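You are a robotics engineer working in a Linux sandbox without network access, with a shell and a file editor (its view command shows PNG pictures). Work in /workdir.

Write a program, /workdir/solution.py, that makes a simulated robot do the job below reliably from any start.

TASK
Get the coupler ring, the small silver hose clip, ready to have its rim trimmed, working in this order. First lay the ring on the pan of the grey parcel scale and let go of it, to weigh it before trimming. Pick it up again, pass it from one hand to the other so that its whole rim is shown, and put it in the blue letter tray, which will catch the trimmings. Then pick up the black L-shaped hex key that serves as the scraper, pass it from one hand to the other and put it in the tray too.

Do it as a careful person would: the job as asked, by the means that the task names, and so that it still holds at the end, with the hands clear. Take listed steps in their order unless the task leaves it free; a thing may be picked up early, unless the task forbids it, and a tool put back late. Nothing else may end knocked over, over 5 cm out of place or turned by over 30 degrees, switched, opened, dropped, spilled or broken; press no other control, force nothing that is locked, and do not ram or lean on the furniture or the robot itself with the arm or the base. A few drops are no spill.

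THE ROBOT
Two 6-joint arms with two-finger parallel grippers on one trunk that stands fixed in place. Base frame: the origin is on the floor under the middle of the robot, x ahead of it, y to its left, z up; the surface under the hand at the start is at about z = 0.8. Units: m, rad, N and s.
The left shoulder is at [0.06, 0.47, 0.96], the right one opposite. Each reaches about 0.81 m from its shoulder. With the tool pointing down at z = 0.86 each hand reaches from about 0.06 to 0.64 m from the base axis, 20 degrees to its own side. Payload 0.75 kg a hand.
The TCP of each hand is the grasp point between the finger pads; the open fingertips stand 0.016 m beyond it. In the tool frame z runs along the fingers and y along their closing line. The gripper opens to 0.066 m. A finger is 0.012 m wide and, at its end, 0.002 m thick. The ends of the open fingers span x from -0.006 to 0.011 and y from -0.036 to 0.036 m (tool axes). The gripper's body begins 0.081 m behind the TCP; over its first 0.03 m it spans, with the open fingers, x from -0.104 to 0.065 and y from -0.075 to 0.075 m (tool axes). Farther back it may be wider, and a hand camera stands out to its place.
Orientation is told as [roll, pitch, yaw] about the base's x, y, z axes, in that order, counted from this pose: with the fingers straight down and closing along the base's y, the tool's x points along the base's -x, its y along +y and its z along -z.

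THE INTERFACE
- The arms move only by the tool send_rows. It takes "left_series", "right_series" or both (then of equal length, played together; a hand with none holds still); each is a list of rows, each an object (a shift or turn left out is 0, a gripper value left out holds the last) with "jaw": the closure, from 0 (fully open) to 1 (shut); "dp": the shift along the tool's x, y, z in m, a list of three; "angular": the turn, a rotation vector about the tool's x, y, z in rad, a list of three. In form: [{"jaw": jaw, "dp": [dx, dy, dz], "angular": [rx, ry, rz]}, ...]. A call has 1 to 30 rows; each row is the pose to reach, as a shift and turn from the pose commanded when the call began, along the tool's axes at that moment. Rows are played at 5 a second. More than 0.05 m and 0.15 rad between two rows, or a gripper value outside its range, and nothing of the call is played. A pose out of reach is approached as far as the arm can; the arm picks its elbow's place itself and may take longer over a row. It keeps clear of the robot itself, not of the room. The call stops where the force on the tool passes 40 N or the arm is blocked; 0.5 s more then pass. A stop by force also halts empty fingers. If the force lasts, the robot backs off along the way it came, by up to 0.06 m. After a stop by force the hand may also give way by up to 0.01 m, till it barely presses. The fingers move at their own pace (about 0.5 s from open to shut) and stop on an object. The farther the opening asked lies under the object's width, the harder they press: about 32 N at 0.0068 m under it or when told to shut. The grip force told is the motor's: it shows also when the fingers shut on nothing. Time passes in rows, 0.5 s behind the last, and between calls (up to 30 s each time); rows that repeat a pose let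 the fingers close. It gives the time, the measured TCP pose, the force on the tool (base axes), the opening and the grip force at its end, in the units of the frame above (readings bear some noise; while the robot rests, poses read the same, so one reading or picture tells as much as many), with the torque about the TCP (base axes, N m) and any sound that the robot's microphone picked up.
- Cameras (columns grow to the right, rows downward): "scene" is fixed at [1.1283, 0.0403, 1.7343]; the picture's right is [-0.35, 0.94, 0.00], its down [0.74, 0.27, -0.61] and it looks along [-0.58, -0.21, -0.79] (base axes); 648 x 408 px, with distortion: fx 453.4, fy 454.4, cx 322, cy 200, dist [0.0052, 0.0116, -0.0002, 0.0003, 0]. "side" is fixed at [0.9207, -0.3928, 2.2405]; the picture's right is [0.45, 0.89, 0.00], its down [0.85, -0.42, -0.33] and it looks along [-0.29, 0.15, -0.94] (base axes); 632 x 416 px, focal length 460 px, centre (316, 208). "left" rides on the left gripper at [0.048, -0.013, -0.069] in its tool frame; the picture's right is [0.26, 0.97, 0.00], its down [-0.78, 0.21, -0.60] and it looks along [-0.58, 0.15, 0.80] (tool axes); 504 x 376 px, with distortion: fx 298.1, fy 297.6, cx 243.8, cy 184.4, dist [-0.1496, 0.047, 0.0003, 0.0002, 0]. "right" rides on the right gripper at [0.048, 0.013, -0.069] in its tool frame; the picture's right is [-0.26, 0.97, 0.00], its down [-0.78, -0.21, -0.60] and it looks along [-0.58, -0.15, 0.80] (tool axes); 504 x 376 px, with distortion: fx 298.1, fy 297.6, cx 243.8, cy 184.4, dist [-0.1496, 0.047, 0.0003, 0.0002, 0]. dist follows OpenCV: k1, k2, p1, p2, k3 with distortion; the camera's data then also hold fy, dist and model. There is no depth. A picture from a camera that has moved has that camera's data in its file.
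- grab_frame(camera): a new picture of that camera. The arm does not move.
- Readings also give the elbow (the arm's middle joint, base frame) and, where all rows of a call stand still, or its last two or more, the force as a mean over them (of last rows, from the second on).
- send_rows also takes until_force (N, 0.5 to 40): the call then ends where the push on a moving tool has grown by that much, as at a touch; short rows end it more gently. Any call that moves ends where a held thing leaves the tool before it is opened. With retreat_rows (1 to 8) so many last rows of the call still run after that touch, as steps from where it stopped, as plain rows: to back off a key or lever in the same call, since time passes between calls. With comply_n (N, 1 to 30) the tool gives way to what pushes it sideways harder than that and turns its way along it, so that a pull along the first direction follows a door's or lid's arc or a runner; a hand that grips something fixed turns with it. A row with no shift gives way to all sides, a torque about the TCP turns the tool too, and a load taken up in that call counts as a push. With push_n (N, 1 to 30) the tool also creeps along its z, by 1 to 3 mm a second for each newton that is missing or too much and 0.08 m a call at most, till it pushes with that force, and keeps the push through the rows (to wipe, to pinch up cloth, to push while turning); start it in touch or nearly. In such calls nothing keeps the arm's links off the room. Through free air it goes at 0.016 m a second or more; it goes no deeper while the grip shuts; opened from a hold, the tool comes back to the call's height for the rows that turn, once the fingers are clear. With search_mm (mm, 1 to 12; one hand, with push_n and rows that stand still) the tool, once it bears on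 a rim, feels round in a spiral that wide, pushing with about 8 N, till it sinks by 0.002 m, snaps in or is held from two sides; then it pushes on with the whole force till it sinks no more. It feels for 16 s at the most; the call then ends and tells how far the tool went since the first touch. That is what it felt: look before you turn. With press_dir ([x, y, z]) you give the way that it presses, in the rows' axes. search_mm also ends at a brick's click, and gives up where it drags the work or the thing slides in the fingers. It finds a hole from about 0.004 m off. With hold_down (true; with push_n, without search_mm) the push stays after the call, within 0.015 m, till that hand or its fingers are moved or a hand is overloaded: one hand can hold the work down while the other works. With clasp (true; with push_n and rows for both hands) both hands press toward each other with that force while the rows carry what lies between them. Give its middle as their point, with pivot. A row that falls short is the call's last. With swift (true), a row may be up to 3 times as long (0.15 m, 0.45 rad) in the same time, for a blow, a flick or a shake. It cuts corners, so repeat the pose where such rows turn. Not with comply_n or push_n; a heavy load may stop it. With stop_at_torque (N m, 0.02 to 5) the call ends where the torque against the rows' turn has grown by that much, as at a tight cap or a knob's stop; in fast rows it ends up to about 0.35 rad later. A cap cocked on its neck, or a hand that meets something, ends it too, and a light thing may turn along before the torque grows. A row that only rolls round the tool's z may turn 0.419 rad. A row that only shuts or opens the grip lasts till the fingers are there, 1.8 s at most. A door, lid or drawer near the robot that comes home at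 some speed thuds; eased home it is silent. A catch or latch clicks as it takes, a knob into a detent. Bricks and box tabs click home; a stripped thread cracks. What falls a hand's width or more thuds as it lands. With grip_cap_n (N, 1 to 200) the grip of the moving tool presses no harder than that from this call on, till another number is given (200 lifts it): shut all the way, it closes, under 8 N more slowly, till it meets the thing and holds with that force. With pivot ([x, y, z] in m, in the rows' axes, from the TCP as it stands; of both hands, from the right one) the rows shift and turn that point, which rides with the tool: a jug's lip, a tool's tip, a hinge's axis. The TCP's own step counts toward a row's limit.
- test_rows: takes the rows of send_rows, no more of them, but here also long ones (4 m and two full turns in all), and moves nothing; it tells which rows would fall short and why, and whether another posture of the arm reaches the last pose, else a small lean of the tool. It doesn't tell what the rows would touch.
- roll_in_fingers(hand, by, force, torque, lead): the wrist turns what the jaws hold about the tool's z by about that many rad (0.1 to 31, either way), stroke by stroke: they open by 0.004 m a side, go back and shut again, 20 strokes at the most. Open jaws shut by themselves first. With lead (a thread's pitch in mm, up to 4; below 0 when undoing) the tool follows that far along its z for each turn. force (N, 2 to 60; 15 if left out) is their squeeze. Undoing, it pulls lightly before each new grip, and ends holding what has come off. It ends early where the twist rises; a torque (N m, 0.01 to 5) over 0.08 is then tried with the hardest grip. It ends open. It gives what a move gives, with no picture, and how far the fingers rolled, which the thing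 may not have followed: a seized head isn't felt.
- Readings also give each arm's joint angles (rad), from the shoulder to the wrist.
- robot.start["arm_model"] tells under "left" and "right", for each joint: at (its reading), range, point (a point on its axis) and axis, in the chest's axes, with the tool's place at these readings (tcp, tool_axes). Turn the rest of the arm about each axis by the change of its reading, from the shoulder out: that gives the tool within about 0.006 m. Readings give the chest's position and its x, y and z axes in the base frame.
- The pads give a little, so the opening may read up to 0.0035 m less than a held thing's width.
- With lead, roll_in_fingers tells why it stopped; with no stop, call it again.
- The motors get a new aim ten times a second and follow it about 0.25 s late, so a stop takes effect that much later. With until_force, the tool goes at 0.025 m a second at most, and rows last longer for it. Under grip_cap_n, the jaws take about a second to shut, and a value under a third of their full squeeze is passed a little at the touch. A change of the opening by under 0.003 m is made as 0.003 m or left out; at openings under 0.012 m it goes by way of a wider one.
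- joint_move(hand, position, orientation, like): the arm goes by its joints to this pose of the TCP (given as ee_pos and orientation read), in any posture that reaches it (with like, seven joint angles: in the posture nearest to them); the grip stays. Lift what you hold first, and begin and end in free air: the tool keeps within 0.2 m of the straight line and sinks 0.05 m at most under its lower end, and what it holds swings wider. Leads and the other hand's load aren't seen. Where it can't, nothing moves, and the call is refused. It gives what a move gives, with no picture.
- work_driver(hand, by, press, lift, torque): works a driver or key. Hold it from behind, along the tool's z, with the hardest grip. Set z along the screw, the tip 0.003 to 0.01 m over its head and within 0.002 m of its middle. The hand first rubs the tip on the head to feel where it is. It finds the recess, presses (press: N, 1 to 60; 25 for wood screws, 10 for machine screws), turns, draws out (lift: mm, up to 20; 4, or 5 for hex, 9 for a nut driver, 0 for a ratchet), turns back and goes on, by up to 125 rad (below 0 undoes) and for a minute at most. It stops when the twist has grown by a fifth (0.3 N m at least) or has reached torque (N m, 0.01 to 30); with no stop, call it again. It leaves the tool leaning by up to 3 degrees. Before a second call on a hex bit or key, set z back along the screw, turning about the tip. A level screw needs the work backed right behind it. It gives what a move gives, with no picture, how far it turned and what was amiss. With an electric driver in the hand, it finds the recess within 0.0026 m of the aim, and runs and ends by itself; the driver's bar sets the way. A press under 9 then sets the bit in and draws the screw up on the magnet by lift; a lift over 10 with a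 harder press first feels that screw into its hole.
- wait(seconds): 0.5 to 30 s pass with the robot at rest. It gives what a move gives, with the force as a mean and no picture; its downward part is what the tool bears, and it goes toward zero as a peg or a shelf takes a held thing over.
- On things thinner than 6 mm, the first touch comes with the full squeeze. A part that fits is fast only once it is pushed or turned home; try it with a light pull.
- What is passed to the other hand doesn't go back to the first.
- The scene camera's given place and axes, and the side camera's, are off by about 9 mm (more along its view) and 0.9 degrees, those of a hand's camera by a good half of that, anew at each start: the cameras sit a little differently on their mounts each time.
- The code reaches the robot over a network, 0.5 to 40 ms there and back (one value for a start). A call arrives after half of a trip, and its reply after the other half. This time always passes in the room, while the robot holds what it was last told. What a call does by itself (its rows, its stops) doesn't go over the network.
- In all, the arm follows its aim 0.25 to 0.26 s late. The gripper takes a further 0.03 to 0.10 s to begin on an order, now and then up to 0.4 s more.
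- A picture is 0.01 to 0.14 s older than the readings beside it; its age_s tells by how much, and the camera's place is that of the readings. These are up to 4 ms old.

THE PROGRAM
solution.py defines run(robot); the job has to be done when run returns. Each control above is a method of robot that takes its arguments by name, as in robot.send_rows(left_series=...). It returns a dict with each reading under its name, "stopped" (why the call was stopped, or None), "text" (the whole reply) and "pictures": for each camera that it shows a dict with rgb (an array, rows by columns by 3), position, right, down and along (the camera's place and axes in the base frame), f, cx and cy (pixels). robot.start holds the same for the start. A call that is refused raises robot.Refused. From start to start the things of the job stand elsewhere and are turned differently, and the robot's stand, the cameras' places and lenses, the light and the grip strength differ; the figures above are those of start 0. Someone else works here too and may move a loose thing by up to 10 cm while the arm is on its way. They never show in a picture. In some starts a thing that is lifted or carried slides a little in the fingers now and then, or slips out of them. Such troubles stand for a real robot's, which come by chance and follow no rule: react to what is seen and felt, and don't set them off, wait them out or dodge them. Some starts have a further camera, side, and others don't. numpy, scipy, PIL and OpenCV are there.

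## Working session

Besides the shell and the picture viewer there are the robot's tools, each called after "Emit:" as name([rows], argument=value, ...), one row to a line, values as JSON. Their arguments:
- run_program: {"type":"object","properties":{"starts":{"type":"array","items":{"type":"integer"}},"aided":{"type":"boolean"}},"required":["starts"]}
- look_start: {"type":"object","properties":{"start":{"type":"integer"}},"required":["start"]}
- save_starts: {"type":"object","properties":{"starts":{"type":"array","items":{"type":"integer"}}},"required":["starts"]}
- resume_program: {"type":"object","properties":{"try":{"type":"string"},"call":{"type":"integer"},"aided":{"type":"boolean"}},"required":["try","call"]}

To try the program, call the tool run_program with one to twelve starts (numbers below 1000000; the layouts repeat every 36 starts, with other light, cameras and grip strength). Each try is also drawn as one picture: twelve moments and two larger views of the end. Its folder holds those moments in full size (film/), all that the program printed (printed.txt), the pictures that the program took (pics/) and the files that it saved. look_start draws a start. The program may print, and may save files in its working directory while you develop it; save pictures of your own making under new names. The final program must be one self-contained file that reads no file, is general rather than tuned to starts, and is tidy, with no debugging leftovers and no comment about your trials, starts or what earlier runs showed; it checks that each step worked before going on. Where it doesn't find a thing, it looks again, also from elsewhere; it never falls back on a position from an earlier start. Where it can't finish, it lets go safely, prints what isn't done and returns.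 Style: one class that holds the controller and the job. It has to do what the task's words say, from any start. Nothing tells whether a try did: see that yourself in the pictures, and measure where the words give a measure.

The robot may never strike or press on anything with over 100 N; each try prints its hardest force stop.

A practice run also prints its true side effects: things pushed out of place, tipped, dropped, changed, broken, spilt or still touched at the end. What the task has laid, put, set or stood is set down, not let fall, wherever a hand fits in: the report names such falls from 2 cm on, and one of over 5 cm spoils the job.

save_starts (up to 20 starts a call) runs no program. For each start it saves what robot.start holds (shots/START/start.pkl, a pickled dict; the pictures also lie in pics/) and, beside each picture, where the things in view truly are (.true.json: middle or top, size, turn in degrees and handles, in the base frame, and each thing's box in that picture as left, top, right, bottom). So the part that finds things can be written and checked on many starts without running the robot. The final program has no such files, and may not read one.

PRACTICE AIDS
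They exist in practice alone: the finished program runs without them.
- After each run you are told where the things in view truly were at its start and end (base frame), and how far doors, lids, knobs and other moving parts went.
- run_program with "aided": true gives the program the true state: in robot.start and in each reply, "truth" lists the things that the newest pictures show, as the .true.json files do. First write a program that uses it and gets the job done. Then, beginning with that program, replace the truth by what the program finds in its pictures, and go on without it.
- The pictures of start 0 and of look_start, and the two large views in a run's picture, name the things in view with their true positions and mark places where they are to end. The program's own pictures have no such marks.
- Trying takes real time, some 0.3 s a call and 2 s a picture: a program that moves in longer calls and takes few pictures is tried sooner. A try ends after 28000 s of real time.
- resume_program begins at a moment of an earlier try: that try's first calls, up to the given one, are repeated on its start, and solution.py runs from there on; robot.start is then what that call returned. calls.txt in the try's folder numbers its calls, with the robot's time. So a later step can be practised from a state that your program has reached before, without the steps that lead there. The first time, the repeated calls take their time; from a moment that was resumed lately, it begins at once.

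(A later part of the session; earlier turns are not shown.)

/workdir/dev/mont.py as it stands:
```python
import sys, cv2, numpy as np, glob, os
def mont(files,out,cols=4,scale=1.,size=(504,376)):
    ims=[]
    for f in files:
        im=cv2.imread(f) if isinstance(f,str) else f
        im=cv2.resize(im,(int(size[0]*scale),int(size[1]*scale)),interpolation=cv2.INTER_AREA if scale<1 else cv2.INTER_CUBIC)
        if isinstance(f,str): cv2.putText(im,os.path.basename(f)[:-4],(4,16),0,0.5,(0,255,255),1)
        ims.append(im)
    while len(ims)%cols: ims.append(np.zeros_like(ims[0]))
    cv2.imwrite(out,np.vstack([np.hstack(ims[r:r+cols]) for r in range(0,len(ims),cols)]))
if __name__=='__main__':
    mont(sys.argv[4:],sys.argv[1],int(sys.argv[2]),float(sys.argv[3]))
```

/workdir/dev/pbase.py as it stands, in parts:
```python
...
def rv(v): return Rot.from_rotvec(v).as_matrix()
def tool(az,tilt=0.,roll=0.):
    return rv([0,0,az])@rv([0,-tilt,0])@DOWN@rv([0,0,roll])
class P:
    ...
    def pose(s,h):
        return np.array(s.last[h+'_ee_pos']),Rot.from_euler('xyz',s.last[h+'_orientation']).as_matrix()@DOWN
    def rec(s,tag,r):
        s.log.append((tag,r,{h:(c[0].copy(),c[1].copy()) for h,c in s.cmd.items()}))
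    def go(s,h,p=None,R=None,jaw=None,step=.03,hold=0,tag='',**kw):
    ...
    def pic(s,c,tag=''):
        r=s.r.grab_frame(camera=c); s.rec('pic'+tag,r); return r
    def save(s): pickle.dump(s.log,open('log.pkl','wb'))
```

View /workdir/v/a.png

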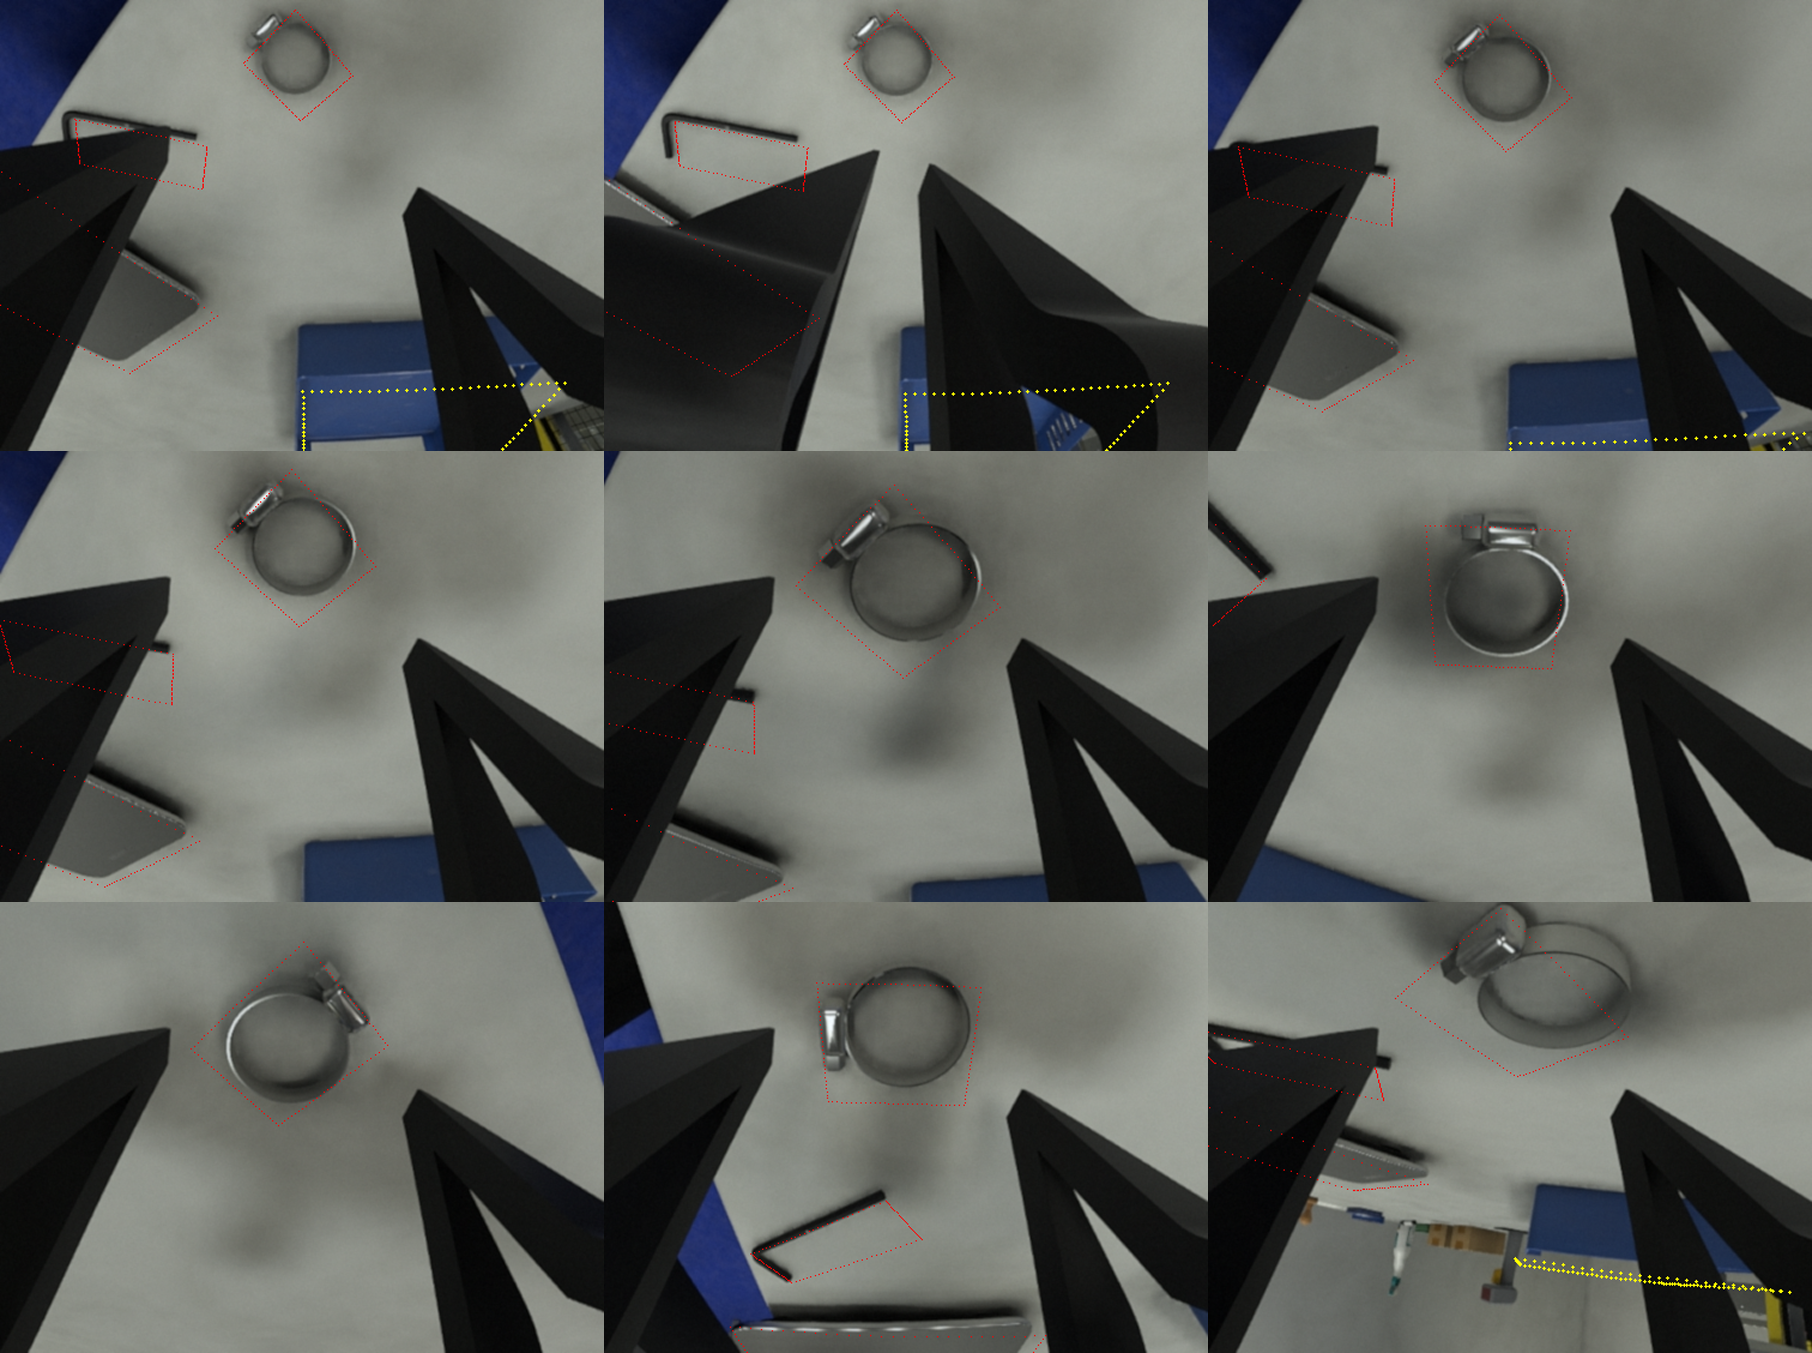

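```bash
cd /workdir/dev; cat >> pbase.py <<'E'
SH={'left':np.array([.06,.47,.96]),'right':np.array([.06,-.47,.96])}
def unit(v): return v/np.linalg.norm(v)
def ik(h,p,R):
    z=R[:,2]; d=p-.1997*z-SH[h]; L=np.linalg.norm(d); a,b=.3059,.3
    az=np.arctan2(d[1],d[0]); el=np.arcsin(d[2]/L); L=min(L,a+b-1e-5)
    up=el+np.arccos((a*a+L*L-b*b)/(2*a*L)); fo=el-np.arccos((b*b+L*L-a*a)/(2*b*L))
    f=np.array([np.cos(az)*np.cos(fo),np.sin(az)*np.cos(fo),np.sin(fo)])
    y0=unit(np.cross(f,z)); yh=np.array([-np.sin(az),np.cos(az),0])
    return np.array([az,up,fo-up,np.arctan2(np.cross(yh,y0)@f,yh@y0),np.arccos(f@z),np.arctan2(np.cross(y0,R[:,1])@z,y0@R[:,1])]),y0
def frame(z,x):
    z=unit(np.array(z,float)); y=unit(np.cross(z,x)); return np.c_[np.cross(y,z),y,z]
def path(s,h,p,R,jaw=None,tag='',step=.03):
    p0,R0=s.cmd[h]; p=np.array(p,float)
    q0=ik(h,p0,R0)[0][5]; q1=ik(h,p,R)[0][5]
    sw=Rot.align_vectors([R[:,2]],[R0[:,2]])[0].as_rotvec()
    n=int(max(1,np.ceil(np.linalg.norm(p-p0)/step),np.ceil((np.linalg.norm(sw)+abs(q1-q0))/.1)))
    W=[]
    for k in range(1,n+1):
        t=k/n; pk=p0+(p-p0)*t; Rk=rv(sw*t)@R0
        Rk=Rk@rv([0,0,q0+(q1-q0)*t-ik(h,pk,Rk)[0][5]]); W.append((pk,Rk))
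    for i in range(0,n,15):
        p0,R0=s.cmd[h]
        rows=[{'dp':list(R0.T@(a-p0)),'angular':list(Rot.from_matrix(R0.T@b).as_rotvec())} for a,b in W[i:i+15]]
        s.last=s.r.send_rows(**{h+'_series':rows}); s.cmd[h]=W[i:i+15][-1]; s.rec('go',s.last)
        if s.last['stopped']: print('STOP',s.last['stopped']); s.cmd[h]=s.pose(h)
    rep(s,h,tag)
def rep(s,h,tag=''):
    q,Q=s.pose(h); p,R=s.cmd[h]
    print(tag,h,'cmd',p.round(4),'err mm',((q-p)*1e3).round(1),'dq mrad',((ik(h,q,Q)[0]-ik(h,p,R)[0])*1e3).round(0),'q',ik(h,q,Q)[0].round(2),s.last[h+'_joint angles'],'F',s.last[h+'_wrist_force'],'t',s.last['clock'], s.last['text'][:150] if not s.last['text'].startswith('clock') else '')
def settle(s,h,p,R,n=3,tag=''):
    for i in range(n):
        q,Q=s.pose(h); c,C=s.cmd[h]
        if np.linalg.norm(p-q)<.001: break
        s.go(h,c+p-q,R@Q.T@C,tag=tag+' settle'); print('    left to go',((p-s.pose(h)[0])*1e3).round(1))
def truth(r,n): return [t for t in r['truth'] if t['name']==n][0]
E
cat > p2.py <<'E'
def run(robot):
    s=P(robot); h='left'
    for g in ('left','right'):
        for j in (.3,.6,.8,0.):
            s.go(g,jaw=j)
            if j: s.pic(g,'fing')
    path(s,'right',[.3,-.35,1.05],tool(.4))
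    for name in ('hose clip','hex key'):
        t=truth(robot.start,name); c=np.array(t['centre']); az=np.arctan2(c[1]-.47,c[0]-.06)
        if name=='hex key': c=np.array(t['handles'][0]); y=np.radians(t['yaw'])
        else: y=np.radians(t['yaw']+90)
        y=az+(y-az+np.pi/2)%np.pi-np.pi/2
        R=tool(y)
        path(s,h,c+[0,0,.08],R)
        if name=='hose clip':
            for k in range(8):
                s.last=robot.wait(seconds=.5 if k<4 else 2); rep(s,h,'wait')
        g=np.array([c[0],c[1],.85])
        path(s,h,g,R); settle(s,h,g,R); s.pic(h,'pre')
        for k in range(20):
            z=s.pose(h)[0][2]; s.go(h,s.cmd[h][0]-[0,0,.01 if z>.835 else .003],tag='down')
            if k>1 and z<.825 and z-s.pose(h)[0][2]<.0006: break
        pk=s.cmd[h]
        s.pic(h,'low'); s.go(h,jaw=1.,tag='shut'); s.pic(h,'held')
        s.go(h,pk[0]+[0,0,.12]); r=s.pic(h,'lifted'); print(truth(r,name),s.pose(h))
        H=np.array([.42,0,1.0])
        Rg=frame([0,-1,0],[-1,0,0] if name=='hose clip' else [0,0,-1])
        path(s,h,H+[0,.012,0],Rg); r=s.pic(h,'present'); print(truth(r,name),s.pose(h))
        Rr=frame([0,1,0],[0,0,1])
        off=np.array([0,0,0 if name=='hose clip' else -.03])
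        path(s,'right',H+off+[0,-.10,0],Rr)
        for d in (.07,.04,.025):
            path(s,'right',H+off+[0,-d,0],Rr); s.pic('right','recv')
        s.pic('left','recv'); s.pic('scene','recv')
        path(s,'right',H+off+[0,-.07,0],Rr)
        path(s,'right',H+off+[0,-.05,.03],frame([0,1,-.5],[0,0,1])); s.pic('right','recv')
        path(s,'right',H+[0,-.15,0],Rr)
        path(s,'right',[.3,-.35,1.05],tool(.4))
        path(s,h,pk[0]+[0,0,.12],pk[1]); s.go(h,pk[0]+[0,0,.02]);s.go(h,pk[0]+[0,0,.002]); s.go(h,jaw=0.); s.go(h,pk[0]+[0,0,.1])
    s.save()
E
cat pbase.py p2.py > ../solution.py
```

```text
(no output)
```

Emit:
run_program(starts=[5,8], aided=true)

```text
start 5: the program ran to its end; ended at 135 s after 114 calls; force stops 0; side effects: hose clip was dropped, not set down; hose clip was let fall 74 cm into its place; picture: runs/004_start5/film.png
truly, at the start (base frame, m): hose clip middle [0.223, 0.108, 0.806], turned -174.0 degrees; parcel scale pan top [0.343, -0.162, 0.818], turned -90.0 degrees; rack letter tray top [0.634, -0.011, 0.804], turned 168.0 degrees; hex key middle [0.334, 0.071, 0.802], turned 157.0 degrees; parcel scale middle [0.325, -0.162, 0.809], turned -90.0 degrees; parcel scale tare button middle [0.239, -0.217, 0.819], slid to -0.0 (shut 0.0, open 0.002); letter tray middle [0.634, -0.011, 0.832], turned 168.0 degrees
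truly, at the end (base frame, m): parcel scale pan top [0.343, -0.162, 0.818], turned -90.0 degrees; rack letter tray top [0.634, -0.011, 0.804], turned 168.0 degrees; hex key middle [0.331, 0.066, 0.802], turned 160.0 degrees; parcel scale middle [0.325, -0.162, 0.809], turned -90.0 degrees; parcel scale tare button middle [0.239, -0.217, 0.819], slid to -0.0 (shut 0.0, open 0.002); letter tray middle [0.634, -0.011, 0.832], turned 168.0 degrees
truly, parts that move: parcel scale tare button slides from 0 (shut) to 2 (open) mm: -0 at the start, -0 to -0 on the way, -0 at the end
9],
       [ 0.00275485,  0.00879978, -0.99995749],
       [-0.99999279, -0.00258772, -0.00277772]]))
 right cmd [ 0.42 -0.1   0.97] err mm [-1.9 -3.2  2.3] dq mrad [ -5.  16. -13. -10.  -3.  -4.] q [ 0.44  0.88 -1.72  1.9   1.28  0.68] [0.436, 0.492, 0.0, 1.915, 1.899, 1.279, 0.677] F [-10.7, -5.2, 5.1] t 105.1 
 right cmd [ 0.42 -0.07  0.97] err mm [-1.3 -2.7  3.2] dq mrad [-6. 10. -6. -9.  7.  2.] q [ 0.5   0.85 -1.65  1.94  1.24  0.7 ] [0.503, 0.527, 0.0, 1.848, 1.946, 1.236, 0.695] F [-10.8, -7.4, 3.9] t 105.8 
 right cmd [ 0.42 -0.04  0.97] err mm [-2.5 -3.1  3.9] dq mrad [ -4.  15. -12.  -9.   6.   1.] q [ 0.56  0.82 -1.59  1.98  1.18  0.71] [0.565, 0.559, 0.0, 1.785, 1.984, 1.182, 0.71] F [-11.1, -9.5, 4.6] t 106.8 
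 right cmd [ 0.42  -0.025  0.97 ] err mm [-2.1 -3.5  3.6] dq mrad [ -5.  15. -14.  -7.   6.  -1.] q [ 0.59  0.8  -1.55  2.    1.15  0.72] [0.593, 0.578, 0.0, 1.747, 2.002, 1.155, 0.717] F [-11.4, -8.6, 4.5] t 107.5 
 right cmd [ 0.42 -0.07  0.97] err mm [  1.2   2.4 -14. ] dq mrad [  4. -31.   9.   1.  -7.   8.] q [ 0.51  0.81 -1.64  1.95  1.22  0.7 ] [0.511, 0.569, 0.0, 1.833, 1.955, 1.223, 0.703] F [12.6, 8.1, -10.1] t 108.5 
 right cmd [ 0.42 -0.05  1.  ] err mm [ -0.1  -0.8 -19.2] dq mrad [ -3. -34.  -7.   8.   7.  -5.] q [ 0.59  0.98 -1.46  1.33  0.88  1.35] [0.586, 0.4, 0.0, 1.66, 1.333, 0.88, 1.349] F [2.8, -0.1, -7.9] t 111.4 
 right cmd [ 0.42 -0.15  1.  ] err mm [-0.8  2.8  7. ] dq mrad [ 7. 15.  5. -0. -8.  9.] q [ 0.33  1.   -1.77  1.81  1.34  0.76] [0.328, 0.377, 0.0, 1.969, 1.805, 1.34, 0.757] F [1.5, 1.3, 5.9] t 114.1 
 right cmd [ 0.3  -0.35  1.05] err mm [ 0.4  0.8 -7.8] dq mrad [ -9. -17. -11.  15.  -9.  -1.] q [ 0.45  1.66 -1.73  0.02  1.51  0.06] [0.454, -0.281, 0.0, 1.929, 0.016, 1.513, 0.061] F [2.1, 0.4, -8.0] t 119.8 
 left cmd [0.3479 0.084  0.9044] err mm [ 0.1 -0.7 21.4] dq mrad [-0. 24. 33. -1. 49.  0.] q [-0.93  0.89 -1.14 -0.    1.33 -0.53] [0.93, 0.483, 0.0, 1.332, 0.002, 1.332, 0.525] F [-13.4, 17.7, -4.1] t 130.3 
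 left cmd [0.3479 0.084  0.8044] err mm [ 2.8 -3.9 26.8] deg [-0.7 -0.6  0. ] F [4.6, -4.9, 5.9] w 0.0045 32.4 t 131.7 None
 left cmd [0.3479 0.084  0.7864] err mm [ 2.7 -3.7 29. ] deg [-0.8 -0.6  0. ] F [3.6, -4.9, 12.8] w 0.0045 31.4 t 132.4 None
 left cmd [0.3479 0.084  0.7864] err mm [ -1.8 -12.7  30.9] deg [-2.1 -0.8 -0.4] F [-3.8, -2.3, 7.8] w 0.0651 0.1 t 133.5 None
 left cmd [0.3479 0.084  0.8844] err mm [-1.8  1.9  2.3] deg [ 1.3  1.1 -0. ] F [-3.1, 2.7, -8.6] w 0.066 0.0 t 134.8 None

start 8: the program ran to its end; ended at 139 s after 114 calls; force stops 1, the hardest at 40 N; side effects: none; picture: runs/004_start8/film.png
truly, at the start (base frame, m): hose clip middle [0.287, 0.192, 0.806], turned -86.0 degrees; parcel scale pan top [0.346, -0.17, 0.818], turned -90.0 degrees; rack letter tray top [0.699, -0.119, 0.804], turned -140.0 degrees; hex key middle [0.384, 0.008, 0.802], turned 101.0 degrees; parcel scale middle [0.328, -0.17, 0.809], turned -90.0 degrees; parcel scale tare button middle [0.242, -0.225, 0.819], slid to -0.0 (shut 0.0, open 0.002)
truly, at the end (base frame, m): hose clip middle [0.283, 0.189, 0.806], turned -91.0 degrees; parcel scale pan top [0.346, -0.17, 0.818], turned -90.0 degrees; rack letter tray top [0.699, -0.119, 0.804], turned -140.0 degrees; hex key middle [0.385, 0.011, 0.802], turned 97.0 degrees; parcel scale middle [0.328, -0.17, 0.809], turned -90.0 degrees; parcel scale tare button middle [0.242, -0.225, 0.819], slid to -0.0 (shut 0.0, open 0.002); letter tray middle [0.699, -0.119, 0.832], turned -140.0 degrees
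truly, parts that move: parcel scale tare button slides from 0 (shut) to 2 (open) mm: -0 at the start, -0 to -0 on the way, -0 at the end
   [-0.99984165,  0.01752605,  0.00308437]]))
 right cmd [ 0.42 -0.1   0.97] err mm [-1.3 -3.1 -3.8] dq mrad [ -5.   1. -14.  -3.  -1.  -6.] q [ 0.44  0.87 -1.72  1.91  1.28  0.68] [0.436, 0.506, 0.0, 1.916, 1.908, 1.281, 0.675] F [-11.4, -5.1, 4.2] t 110.7 
 right cmd [ 0.42 -0.07  0.97] err mm [-1.8 -3.5 -2.6] dq mrad [ -6.   1. -13.  -2.   9.   0.] q [ 0.5   0.84 -1.66  1.95  1.24  0.69] [0.503, 0.538, 0.0, 1.855, 1.953, 1.239, 0.693] F [-10.6, -6.2, 4.0] t 111.4 
 right cmd [ 0.42 -0.04  0.97] err mm [-0.9 -4.  -2.2] dq mrad [ -7.   3. -14.  -3.   7.   2.] q [ 0.56  0.8  -1.59  1.99  1.18  0.71] [0.562, 0.571, 0.0, 1.784, 1.988, 1.183, 0.712] F [-10.6, -8.0, 4.6] t 112.4 
 right cmd [ 0.42  -0.025  0.97 ] err mm [-0.1 -2.7 -2.8] dq mrad [-5. -1. -8. -2.  6.  3.] q [ 0.59  0.78 -1.54  2.01  1.15  0.72] [0.593, 0.595, 0.0, 1.742, 2.007, 1.155, 0.723] F [-10.2, -7.6, 5.5] t 113.2 
 right cmd [ 0.42 -0.07  0.97] err mm [  0.9   0.8 -19.3] dq mrad [  2. -40.   0.   9.  -2.   4.] q [ 0.51  0.8  -1.65  1.96  1.23  0.7 ] [0.51, 0.579, 0.0, 1.84, 1.962, 1.229, 0.698] F [11.5, 7.9, -9.2] t 114.2 
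 right cmd [ 0.42 -0.05  1.  ] err mm [  0.4  -2.2 -23.9] dq mrad [ -5. -38. -17.  19.   1. -12.] q [ 0.59  0.97 -1.47  1.34  0.87  1.35] [0.585, 0.405, 0.0, 1.669, 1.344, 0.876, 1.344] F [1.1, -0.2, -7.8] t 117.2 
 right cmd [ 0.42 -0.15  1.  ] err mm [0.5 0.2 0.3] dq mrad [ 0.  0.  2. -1. -2.  7.] q [ 0.32  0.98 -1.78  1.8   1.35  0.76] [0.323, 0.393, 0.0, 1.97, 1.803, 1.347, 0.754] F [2.0, 2.1, 5.5] t 119.9 
 right cmd [ 0.3  -0.35  1.05] err mm [  0.3   0.2 -10.2] dq mrad [-12. -21. -15.  16.  -9.   3.] q [ 0.45  1.65 -1.74  0.02  1.51  0.07] [0.452, -0.278, 0.0, 1.932, 0.017, 1.513, 0.065] F [3.9, 0.2, -6.0] t 125.6 
 left cmd [3.986e-01 5.000e-04 9.225e-01] err mm [0.4 2.2 9.8] dq mrad [  2.  33. -32.   1.  -9.   8.] q [-0.94  0.37 -0.17  0.    1.78  0.43] [0.944, 1.009, 0.0, 0.353, -0.002, 1.789, -0.435] F [-13.5, 18.3, -4.5] t 134.2 
 left cmd [3.986e-01 5.000e-04 8.225e-01] err mm [-0.1  2.8  2.6] deg [ 0.4  0.1 -0.3] F [12.7, -16.5, 0.9] w 0.0046 22.5 t 135.7 None
 left cmd [3.986e-01 5.000e-04 8.045e-01] err mm [ 1.   1.5 13.3] deg [-0.3 -0.5 -0.3] F [10.5, -14.2, 8.6] w 0.0046 22.1 t 136.4 None
 left cmd [3.986e-01 5.000e-04 8.045e-01] err mm [ 5.8  3.8 15.1] deg [-0.6 -0.8  0.2] F [-15.1, 23.7, 2.1] w 0.0654 0.1 t 137.5 None
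 left cmd [3.986e-01 5.000e-04 9.025e-01] err mm [ 1.3  4.6 -2.2] deg [ 0.8  0.3 -0.1] F [-8.8, 12.9, -5.6] w 0.0657 0.1 t 138.9 None
```

```bash
cd /workdir; cut -c1-230 runs/004_start8/printed.txt | sed -n 9,62p; echo; cut -c1-230 runs/004_start5/printed.txt | sed -n 18,45p; ls runs/004_start8/pics/*.png | xargs -n1 basename | tr '\n' ' '
```

```text
 right cmd [ 0.3  -0.35  1.05] err mm [ 0.6  1.4 -2.2] dq mrad [ -4. -14.   6.  10.   7.  -2.] q [ 0.46  1.66 -1.72  0.01  1.53  0.06] [0.461, -0.284, 0.0, 1.911, 0.009, 1.529, 0.061] F [11.5, 5.5, 4.3] t 10.5 
 left cmd [0.287 0.192 0.886] err mm [ 1.4 -1.2  8. ] dq mrad [ 2. 19.  4. -2.  5.  3.] q [-0.88  1.24 -1.78 -0.    1.01 -0.95] [0.885, 0.14, 0.0, 1.976, 0.002, 1.009, 0.951] F [1.0, -2.3, 6.5] t 12.6 
wait left cmd [0.287 0.192 0.886] err mm [ 1.5 -0.6  6.4] dq mrad [ 3. 18.  0. -2. -0.  4.] q [-0.88  1.23 -1.78 -0.    1.   -0.95] [0.883, 0.141, 0.0, 1.979, 0.002, 1.005, 0.951] F [0.9, -1.4, 6.2] t 13.7 
wait left cmd [0.287 0.192 0.886] err mm [ 1.5 -0.4  6.2] dq mrad [ 3. 17.  1. -1.  1.  3.] q [-0.88  1.23 -1.78 -0.    1.   -0.95] [0.883, 0.141, 0.0, 1.981, 0.002, 1.004, 0.951] F [0.6, -0.9, 6.4] t 14.7 
wait left cmd [0.287 0.192 0.886] err mm [ 1.4 -0.3  6. ] dq mrad [ 3. 17. -0. -1.  0.  1.] q [-0.88  1.23 -1.78 -0.    1.   -0.95] [0.883, 0.141, 0.0, 1.981, 0.002, 1.004, 0.951] F [-0.5, -0.9, 5.0] t 15.7 
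wait left cmd [0.287 0.192 0.886] err mm [ 1.3 -0.3  5.5] dq mrad [ 3. 16. -1. -1. -2.  1.] q [-0.88  1.23 -1.79 -0.    1.   -0.95] [0.883, 0.141, 0.0, 1.981, 0.002, 1.004, 0.951] F [-1.4, 0.3, 5.1] t 16.7 
wait left cmd [0.287 0.192 0.886] err mm [1.2 0.  5.1] dq mrad [ 4. 16. -2. -3. -2.  3.] q [-0.88  1.23 -1.79 -0.    1.   -0.95] [0.883, 0.141, 0.0, 1.983, 0.003, 1.004, 0.951] F [-0.6, 1.4, 4.4] t 19.3 
wait left cmd [0.287 0.192 0.886] err mm [0.9 0.  5. ] dq mrad [ 3. 15. -2. -1. -0.  1.] q [-0.88  1.23 -1.79 -0.    1.   -0.95] [0.883, 0.143, 0.0, 1.983, 0.003, 1.004, 0.951] F [-0.8, 0.7, 3.6] t 21.8 
wait left cmd [0.287 0.192 0.886] err mm [0.9 0.2 4.7] dq mrad [ 3. 15. -3. -1. -2.  2.] q [-0.88  1.23 -1.79 -0.    1.   -0.95] [0.881, 0.143, 0.0, 1.983, 0.003, 1.002, 0.951] F [-0.7, 1.3, 2.9] t 24.3 
wait left cmd [0.287 0.192 0.886] err mm [0.9 0.3 4.5] dq mrad [ 3. 15. -3. -1. -2.  2.] q [-0.88  1.23 -1.79 -0.    1.   -0.95] [0.881, 0.143, 0.0, 1.983, 0.003, 1.002, 0.951] F [-2.2, 1.8, 3.5] t 26.9 
 left cmd [0.287 0.192 0.85 ] err mm [ 1.9 -0.9  6.6] dq mrad [ 4. 18. -0. -2.  0.  3.] q [-0.88  1.16 -1.83 -0.    0.89 -0.95] [0.881, 0.209, 0.0, 2.023, 0.003, 0.89, 0.951] F [2.2, -2.0, 6.1] t 27.8 
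 settle left cmd [0.2851 0.1929 0.8434] err mm [ 2.  -0.3  5.2] deg [-0.8 -0.3  0.3] F [-1.5, 2.7, 4.8] w 0.0661 0.2 t 28.5 None
    left to go [-0.1 -0.6  1.4]
 settle left cmd [0.285  0.1923 0.8448] err mm [1.7 0.2 3.6] deg [-0.6 -0.3  0.1] F [-1.6, 4.4, 1.1] w 0.0661 0.1 t 29.3 None
    left to go [ 0.3 -0.5  1.6]
 settle left cmd [0.2853 0.1918 0.8464] err mm [0.9 0.5 2. ] deg [-0.3 -0.3 -0.2] F [-2.4, 4.4, -0.2] w 0.0661 0.0 t 30.0 None
    left to go [ 0.8 -0.3  1.6]
down left cmd [0.2853 0.1918 0.8364] err mm [ 2.4 -1.8  6.5] deg [-0.7 -0.5 -0.2] F [1.5, -1.9, 6.1] w 0.0661 0.1 t 30.8 None
down left cmd [0.2853 0.1918 0.8264] err mm [ 2.7 -2.9  6.9] deg [-0.7 -0.5 -0.2] F [3.4, -2.1, 6.1] w 0.0661 0.1 t 31.5 None
down left cmd [0.2853 0.1918 0.8234] err mm [ 2.9 -3.   6.1] deg [-0.7 -0.5 -0.2] F [1.6, -2.4, 6.3] w 0.0661 0.0 t 32.2 None
down left cmd [0.2853 0.1918 0.8204] err mm [ 3.1 -3.1  6.7] deg [-0.7 -0.5 -0.2] F [2.6, -2.5, 6.3] w 0.0661 0.1 t 33.0 None
down left cmd [0.2853 0.1918 0.8174] err mm [ 2.6 -2.9  6. ] deg [-0.7 -0.5 -0.2] F [2.4, -2.5, 6.5] w 0.0661 0.0 t 33.7 None
down left cmd [0.2853 0.1918 0.8144] err mm [ 2.5 -3.   6.5] deg [-0.7 -0.5 -0.2] F [2.0, -1.5, 6.1] w 0.0661 0.0 t 34.5 None
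down left cmd [0.2853 0.1918 0.8114] err mm [ 2.1 -2.5  7. ] deg [-0.7 -0.5 -0.2] F [1.7, -3.1, 7.0] w 0.0661 0.1 t 35.2 None
down left cmd [0.2853 0.1918 0.8084] err mm [ 2.3 -3.   9.6] deg [-0.8 -0.6 -0.4] F [-0.6, 1.1, 16.3] w 0.065 0.0 t 36.0 None
shut left cmd [0.2853 0.1918 0.8084] err mm [ 2.4 -5.4  9.2] deg [-1.3 -0.9 -0.1] F [-0.8, -0.4, 11.9] w 0.041 22.0 t 37.4 None
 left cmd [0.2853 0.1918 0.9284] err mm [ -2.6   2.1 -11.2] deg [ 1.   0.8 -0. ] F [-0.2, 0.4, -9.8] w 0.041 22.3 t 38.9 None
{'name': 'hose clip', 'centre': [0.282, 0.194, 0.906], 'size': [0.042, 0.049, 0.012], 'yaw': -90.0, 'tilt': 3, 'foot_top_z': [0.898, 0.914]} (array([0.2827, 0.1939, 0.9172]), array([[-0.99752727, -0.06737839, -0.01998747],
       [-0.0679366 ,  0.99727665,  0.02870374],
       [ 0.01799903,  0.02999064, -0.99938811]]))
 left cmd [0.42  0.012 1.   ] err mm [0.1 1.6 1.2] dq mrad [ 2.  9. -7.  4. -8. -8.] q [-0.62  0.84 -1.5  -1.98  1.09  0.76] [0.62, 0.538, 0.0, 1.695, 1.981, 1.087, -0.761] F [-12.5, 7.7, 3.3] t 47.6 
{'name': 'hose clip', 'centre': [0.402, -0.005, 0.992], 'size': [0.042, 0.049, 0.012], 'yaw': -153.0, 'tilt': 88, 'foot_top_z': [0.969, 1.014]} (array([0.4201, 0.0136, 1.0012]), array([[-0.9999795 , -0.00403383,  0.00497268],
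       [-0.00499994,  0.00677619, -0.99996454],
       [ 0.00399999, -0.99996891, -0.00679622]]))
 right cmd [ 0.42 -0.1   1.  ] err mm [-2.  -3.   2.8] dq mrad [ -5.  15. -12.  -6.   0.   1.] q [ 0.44  0.95 -1.71  1.88  1.26  0.76] [0.436, 0.421, 0.0, 1.908, 1.88, 1.257, 0.759] F [-10.8, -5.5, 4.7] t 53.3 
 right cmd [ 0.42 -0.07  1.  ] err mm [-2.4 -4.1  3.4] dq mrad [ -7.  15. -15.  -5.   8.  -1.] q [ 0.5   0.92 -1.65  1.92  1.21  0.77] [0.501, 0.456, 0.0, 1.847, 1.922, 1.211, 0.77] F [-10.4, -7.3, 2.7] t 54.0 
 right cmd [ 0.42 -0.04  1.  ] err mm [-2.5 -2.   2.8] dq mrad [ -2.  12. -11.  -4.   4.   1.] q [ 0.57  0.88 -1.58  1.96  1.15  0.79] [0.567, 0.497, 0.0, 1.773, 1.96, 1.15, 0.784] F [-10.5, -8.0, 3.8] t 55.0 
 right cmd [ 0.42  -0.025  1.   ] err mm [-1.9 -1.8  2.8] dq mrad [-2. 10. -9. -3.  4. -1.] q [ 0.6   0.86 -1.54  1.97  1.12  0.79] [0.597, 0.518, 0.0, 1.733, 1.974, 1.122, 0.792] F [-10.0, -8.4, 3.2] t 55.8 
 right cmd [ 0.42 -0.07  1.  ] err mm [  1.8   3.3 -13.6] dq mrad [  5. -32.   9.   6.  -5.   7.] q [ 0.51  0.87 -1.63  1.93  1.2   0.78] [0.513, 0.503, 0.0, 1.824, 1.934, 1.197, 0.777] F [12.9, 8.9, -8.2] t 56.8 
 right cmd [ 0.42 -0.05  1.03] err mm [  0.7  -0.9 -16.8] dq mrad [ -3. -27. -10.   6.   3.   2.] q [ 0.59  1.02 -1.42  1.26  0.9   1.47] [0.586, 0.354, 0.0, 1.614, 1.264, 0.901, 1.464] F [2.1, 0.3, -6.7] t 59.8 
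 right cmd [ 0.42 -0.15  1.  ] err mm [-0.3  0.8  5.5] dq mrad [ 2. 11.  1.  4. -1.  4.] q [ 0.32  0.99 -1.78  1.81  1.35  0.75] [0.325, 0.382, 0.0, 1.974, 1.81, 1.347, 0.75] F [-0.2, 1.3, 5.2] t 63.0 
 right cmd [ 0.3  -0.35  1.05] err mm [-0.3 -1.1 -6.1] dq mrad [-14. -11. -11.  15.  -3.  -4.] q [ 0.45  1.66 -1.73  0.02  1.52  0.06] [0.449, -0.288, 0.0, 1.929, 0.016, 1.52, 0.058] F [2.4, 0.2, -6.7] t 68.7 
 left cmd [0.2853 0.1918 0.9284] err mm [ 2.3 -0.6 -0.5] dq mrad [ 9. -3.  3. -9. -6.  8.] q [-0.88  1.28 -1.71 -0.01  1.15 -0.95] [0.883, 0.098, 0.0, 1.902, 0.007, 1.148, 0.951] F [4.9, -3.8, -0.9] t 77.2 
 left cmd [0.2853 0.1918 0.8284] err mm [ 1.4 -2.3  8.7] deg [-0.9 -0.2  0.2] F [1.6, -1.5, 5.6] w 0.041 21.9 t 78.6 None
 left cmd [0.2853 0.1918 0.8104] err mm [ 1.  -1.9  7.4] deg [-0.9 -0.4  0.2] F [1.4, -1.4, 11.4] w 0.041 22.0 t 79.3 None
 left cmd [0.2853 0.1918 0.8104] err mm [2.1 3.5 8.2] deg [ 0.  -0.3 -0.9] F [-1.7, 1.1, -1.1] w 0.0566 0.0 t 80.1 stopped in row 1 (left hand): the force on the tool passed its limit at 40 N (the readings are from after the stop)
 left cmd [0.2853 0.1918 0.9084] err mm [-0.8  6.3 -1.8] deg [ 0.5  0.4 -0.1] F [-0.3, -0.3, -9.0] w 0.0566 0.1 t 81.5 None
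 left cmd [0.401 0.002 0.882] err mm [ 0.7  2.2 10.7] dq mrad [  4.  33. -29.  -1. -10.   1.] q [-0.94  0.46 -0.46 -0.    1.55  0.44] [0.937, 0.922, 0.0, 0.654, 0.0, 1.552, -0.438] F [-17.3, 25.0, -3.7] t 85.1 
 left cmd [0.401 0.002 0.85 ] err mm [ 2.5 -0.6 15.7] dq mrad [ 3. 17. 19.  0. 21.  4.] q [-0.94  0.43 -0.5   0.    1.49  0.44] [0.937, 0.949, 0.0, 0.689, 0.0, 1.487, -0.443] F [4.1, -5.6, 4.5] t 86.1 
 settle left cmd [0.3985 0.0026 0.8343] err mm [ 3.2  0.7 16.1] deg [-0.9 -0.7 -0.2] F [4.6, -5.1, 5.1] w 0.0566 0.0 t 86.8 None
    left to go [-0.7 -1.3 -0.4]
 settle left cmd [0.3978 0.0013 0.8339] err mm [ 2.4  1.5 12.5] deg [-0.8 -0.6 -0.4] F [-16.8, 23.0, -0.4] w 0.0566 0.0 t 87.7 None
    left to go [ 0.8 -0.8  3.6]
 settle left cmd [3.986e-01 5.000e-04 8.375e-01] err mm [ 2.1  1.3 12.2] deg [-0.7 -0.4 -0.6] F [-18.4, 26.5, -1.5] w 0.0566 0.0 t 88.5 None

wait left cmd [0.223 0.108 0.886] err mm [1.5 0.7 3.9] dq mrad [ 1. 13. -5.  8. -3. -8.] q [-1.15  1.12 -1.63  0.01  1.05  0.31] [1.147, 0.253, 0.0, 1.826, -0.009, 1.052, -0.311] F [-0.5, 2.1, 3.0] t 27.2 
 left cmd [0.223 0.108 0.85 ] err mm [ 2.7 -2.2  8.6] dq mrad [ 0. 17.  8.  9.  7. -8.] q [-1.15  1.06 -1.66  0.01  0.96  0.31] [1.147, 0.312, 0.0, 1.855, -0.009, 0.956, -0.311] F [2.8, -3.5, 6.6] t 28.2 
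 settle left cmd [0.2203 0.1102 0.8414] err mm [ 3.1 -2.2  6.7] deg [-0.8 -1.1  0.1] F [1.7, -4.0, 6.4] w 0.066 0.1 t 29.0 None
    left to go [-0.4  0.   1.9]
 settle left cmd [0.2199 0.1102 0.8433] err mm [ 1.6 -2.5  3.8] deg [-1.  -0.8 -0. ] F [-0.6, -0.3, 3.2] w 0.066 0.1 t 29.7 None
    left to go [1.5 0.3 2.9]
 settle left cmd [0.2214 0.1105 0.8462] err mm [-0.4 -0.2  1. ] deg [-0.3 -0.3 -0.1] F [-4.3, 8.1, -1.8] w 0.066 0.1 t 30.4 None
    left to go [ 2.  -2.3  2.8]
down left cmd [0.2214 0.1105 0.8362] err mm [ 0.2 -1.6  4.5] deg [-0.4 -0.3 -0.1] F [-2.7, 4.4, 3.9] w 0.066 0.1 t 31.2 None
down left cmd [0.2214 0.1105 0.8262] err mm [ 1.2 -4.1  7. ] deg [-0.8 -0.5 -0.1] F [1.7, -4.8, 5.9] w 0.066 0.2 t 31.9 None
down left cmd [0.2214 0.1105 0.8232] err mm [ 1.7 -4.4  6.7] deg [-0.8 -0.5 -0.1] F [1.0, -3.2, 5.6] w 0.066 0.0 t 32.6 None
down left cmd [0.2214 0.1105 0.8202] err mm [ 1.7 -4.6  6.5] deg [-0.8 -0.5 -0.1] F [1.9, -5.1, 6.8] w 0.066 0.1 t 33.4 None
down left cmd [0.2214 0.1105 0.8172] err mm [ 1.9 -4.6  8.5] deg [-0.8 -0.5 -0.1] F [1.6, -4.8, 7.2] w 0.066 0.0 t 34.1 None
down left cmd [0.2214 0.1105 0.8142] err mm [ 1.9 -4.3 11.3] deg [-0.8 -0.5 -0.1] F [1.4, -4.6, 6.9] w 0.066 0.0 t 34.8 None
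down left cmd [0.2214 0.1105 0.8112] err mm [ 1.9 -4.1 14.1] deg [-0.7 -0.5 -0.1] F [1.4, -3.3, 6.3] w 0.066 0.1 t 35.5 None
down left cmd [0.2214 0.1105 0.8082] err mm [ 1.7 -3.9 17. ] deg [-0.7 -0.5 -0.1] F [1.2, -3.7, 6.0] w 0.066 0.0 t 36.2 None
down left cmd [0.2214 0.1105 0.8052] err mm [ 1.7 -3.8 19.8] deg [-0.7 -0.5 -0.1] F [0.7, -1.9, 5.2] w 0.066 0.1 t 36.9 None
down left cmd [0.2214 0.1105 0.8022] err mm [ 1.7 -3.6 22.6] deg [-0.6 -0.5 -0.2] F [0.8, -2.8, 5.5] w 0.066 0.1 t 37.7 None
down left cmd [0.2214 0.1105 0.7992] err mm [ 1.7 -3.5 25.5] deg [-0.6 -0.5 -0.2] F [0.5, -1.1, 5.8] w 0.066 0.0 t 38.4 None
shut left cmd [0.2214 0.1105 0.7992] err mm [ 2.3 -3.  25.2] deg [-0.5 -0.6 -0.3] F [0.4, 1.2, 5.6] w 0.0009 31.6 t 39.5 None
 left cmd [0.2214 0.1105 0.9192] err mm [ 0.6  0.7 10.2] deg [ 1.5  0.3 -0.3] F [-1.2, 2.7, -9.6] w 0.0009 31.3 t 41.1 None
{'name': 'hose clip', 'centre': [0.198, 0.111, 0.912], 'size': [0.042, 0.049, 0.012], 'yaw': 170.0, 'tilt': 1, 'foot_top_z': [0.906, 0.919]} (array([0.222 , 0.1112, 0.9294]), array([[-0.10052834,  0.99476489, -0.01835416],
       [ 0.99396142,  0.10122853,  0.04234954],
       [ 0.0439858 , -0.01398599, -0.99893425]]))
 left cmd [0.42  0.012 1.   ] err mm [-2.9 -0.4 20. ] dq mrad [ -4.  47.   3.  31. -27. -61.] q [-0.63  0.87 -1.49 -1.96  1.07  0.71] [0.627, 0.501, 0.0, 1.684, 1.957, 1.068, -0.707] F [-13.7, 9.1, 2.8] t 46.3 
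{'name': 'hose clip', 'centre': [0.42, -0.003, 1.041], 'size': [0.042, 0.049, 0.012], 'yaw': -175.0, 'tilt': 89, 'foot_top_z': [1.014, 1.068]} (array([0.4171, 0.0116, 1.02  ]), array([[-0.9999855 , -0.00498218, -0.0020439 ],
       [ 0.00199997,  0.0088062 , -0.99995922],
       [ 0.00499998, -0.99994881, -0.0087961 ]]))
000_left.png 000_right.png 000_scene.png 000_side.png 002_left.png 004_left.png 006_left.png 009_right.png 012_right.png 014_right.png 034_left.png 044_left.png 046_left.png 048_left.png 053_left.png 058_right.png 060_right.png 062_right.png 063_left.png 064_scene.png 067_right.png 088_left.png 097_left.png 099_left.png 101_left.png 106_left.png 111_right.png 113_right.png 115_right.png 116_left.png 117_scene.png 120_right.png 
```

```bash
cd /workdir; python3 - <<'E'
import pickle,sys,cv2
sys.path.insert(0,'dev')
from mont import mont
for st in (5,8):
    L=pickle.load(open(f'runs/004_start{st}/log.pkl','rb'))
    ims=[]
    for t,r,c in L:
        if t.startswith('pic') and t!='picfing':
            (k,p),=r['pictures'].items(); im=p['rgb'][...,::-1].copy(); cv2.putText(im,t[3:]+' '+k,(4,16),0,.6,(0,255,255),1); ims.append(im)
    mont(ims,f'v/h{st}.png',5,.8)
E
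```

```text
(no output)
```

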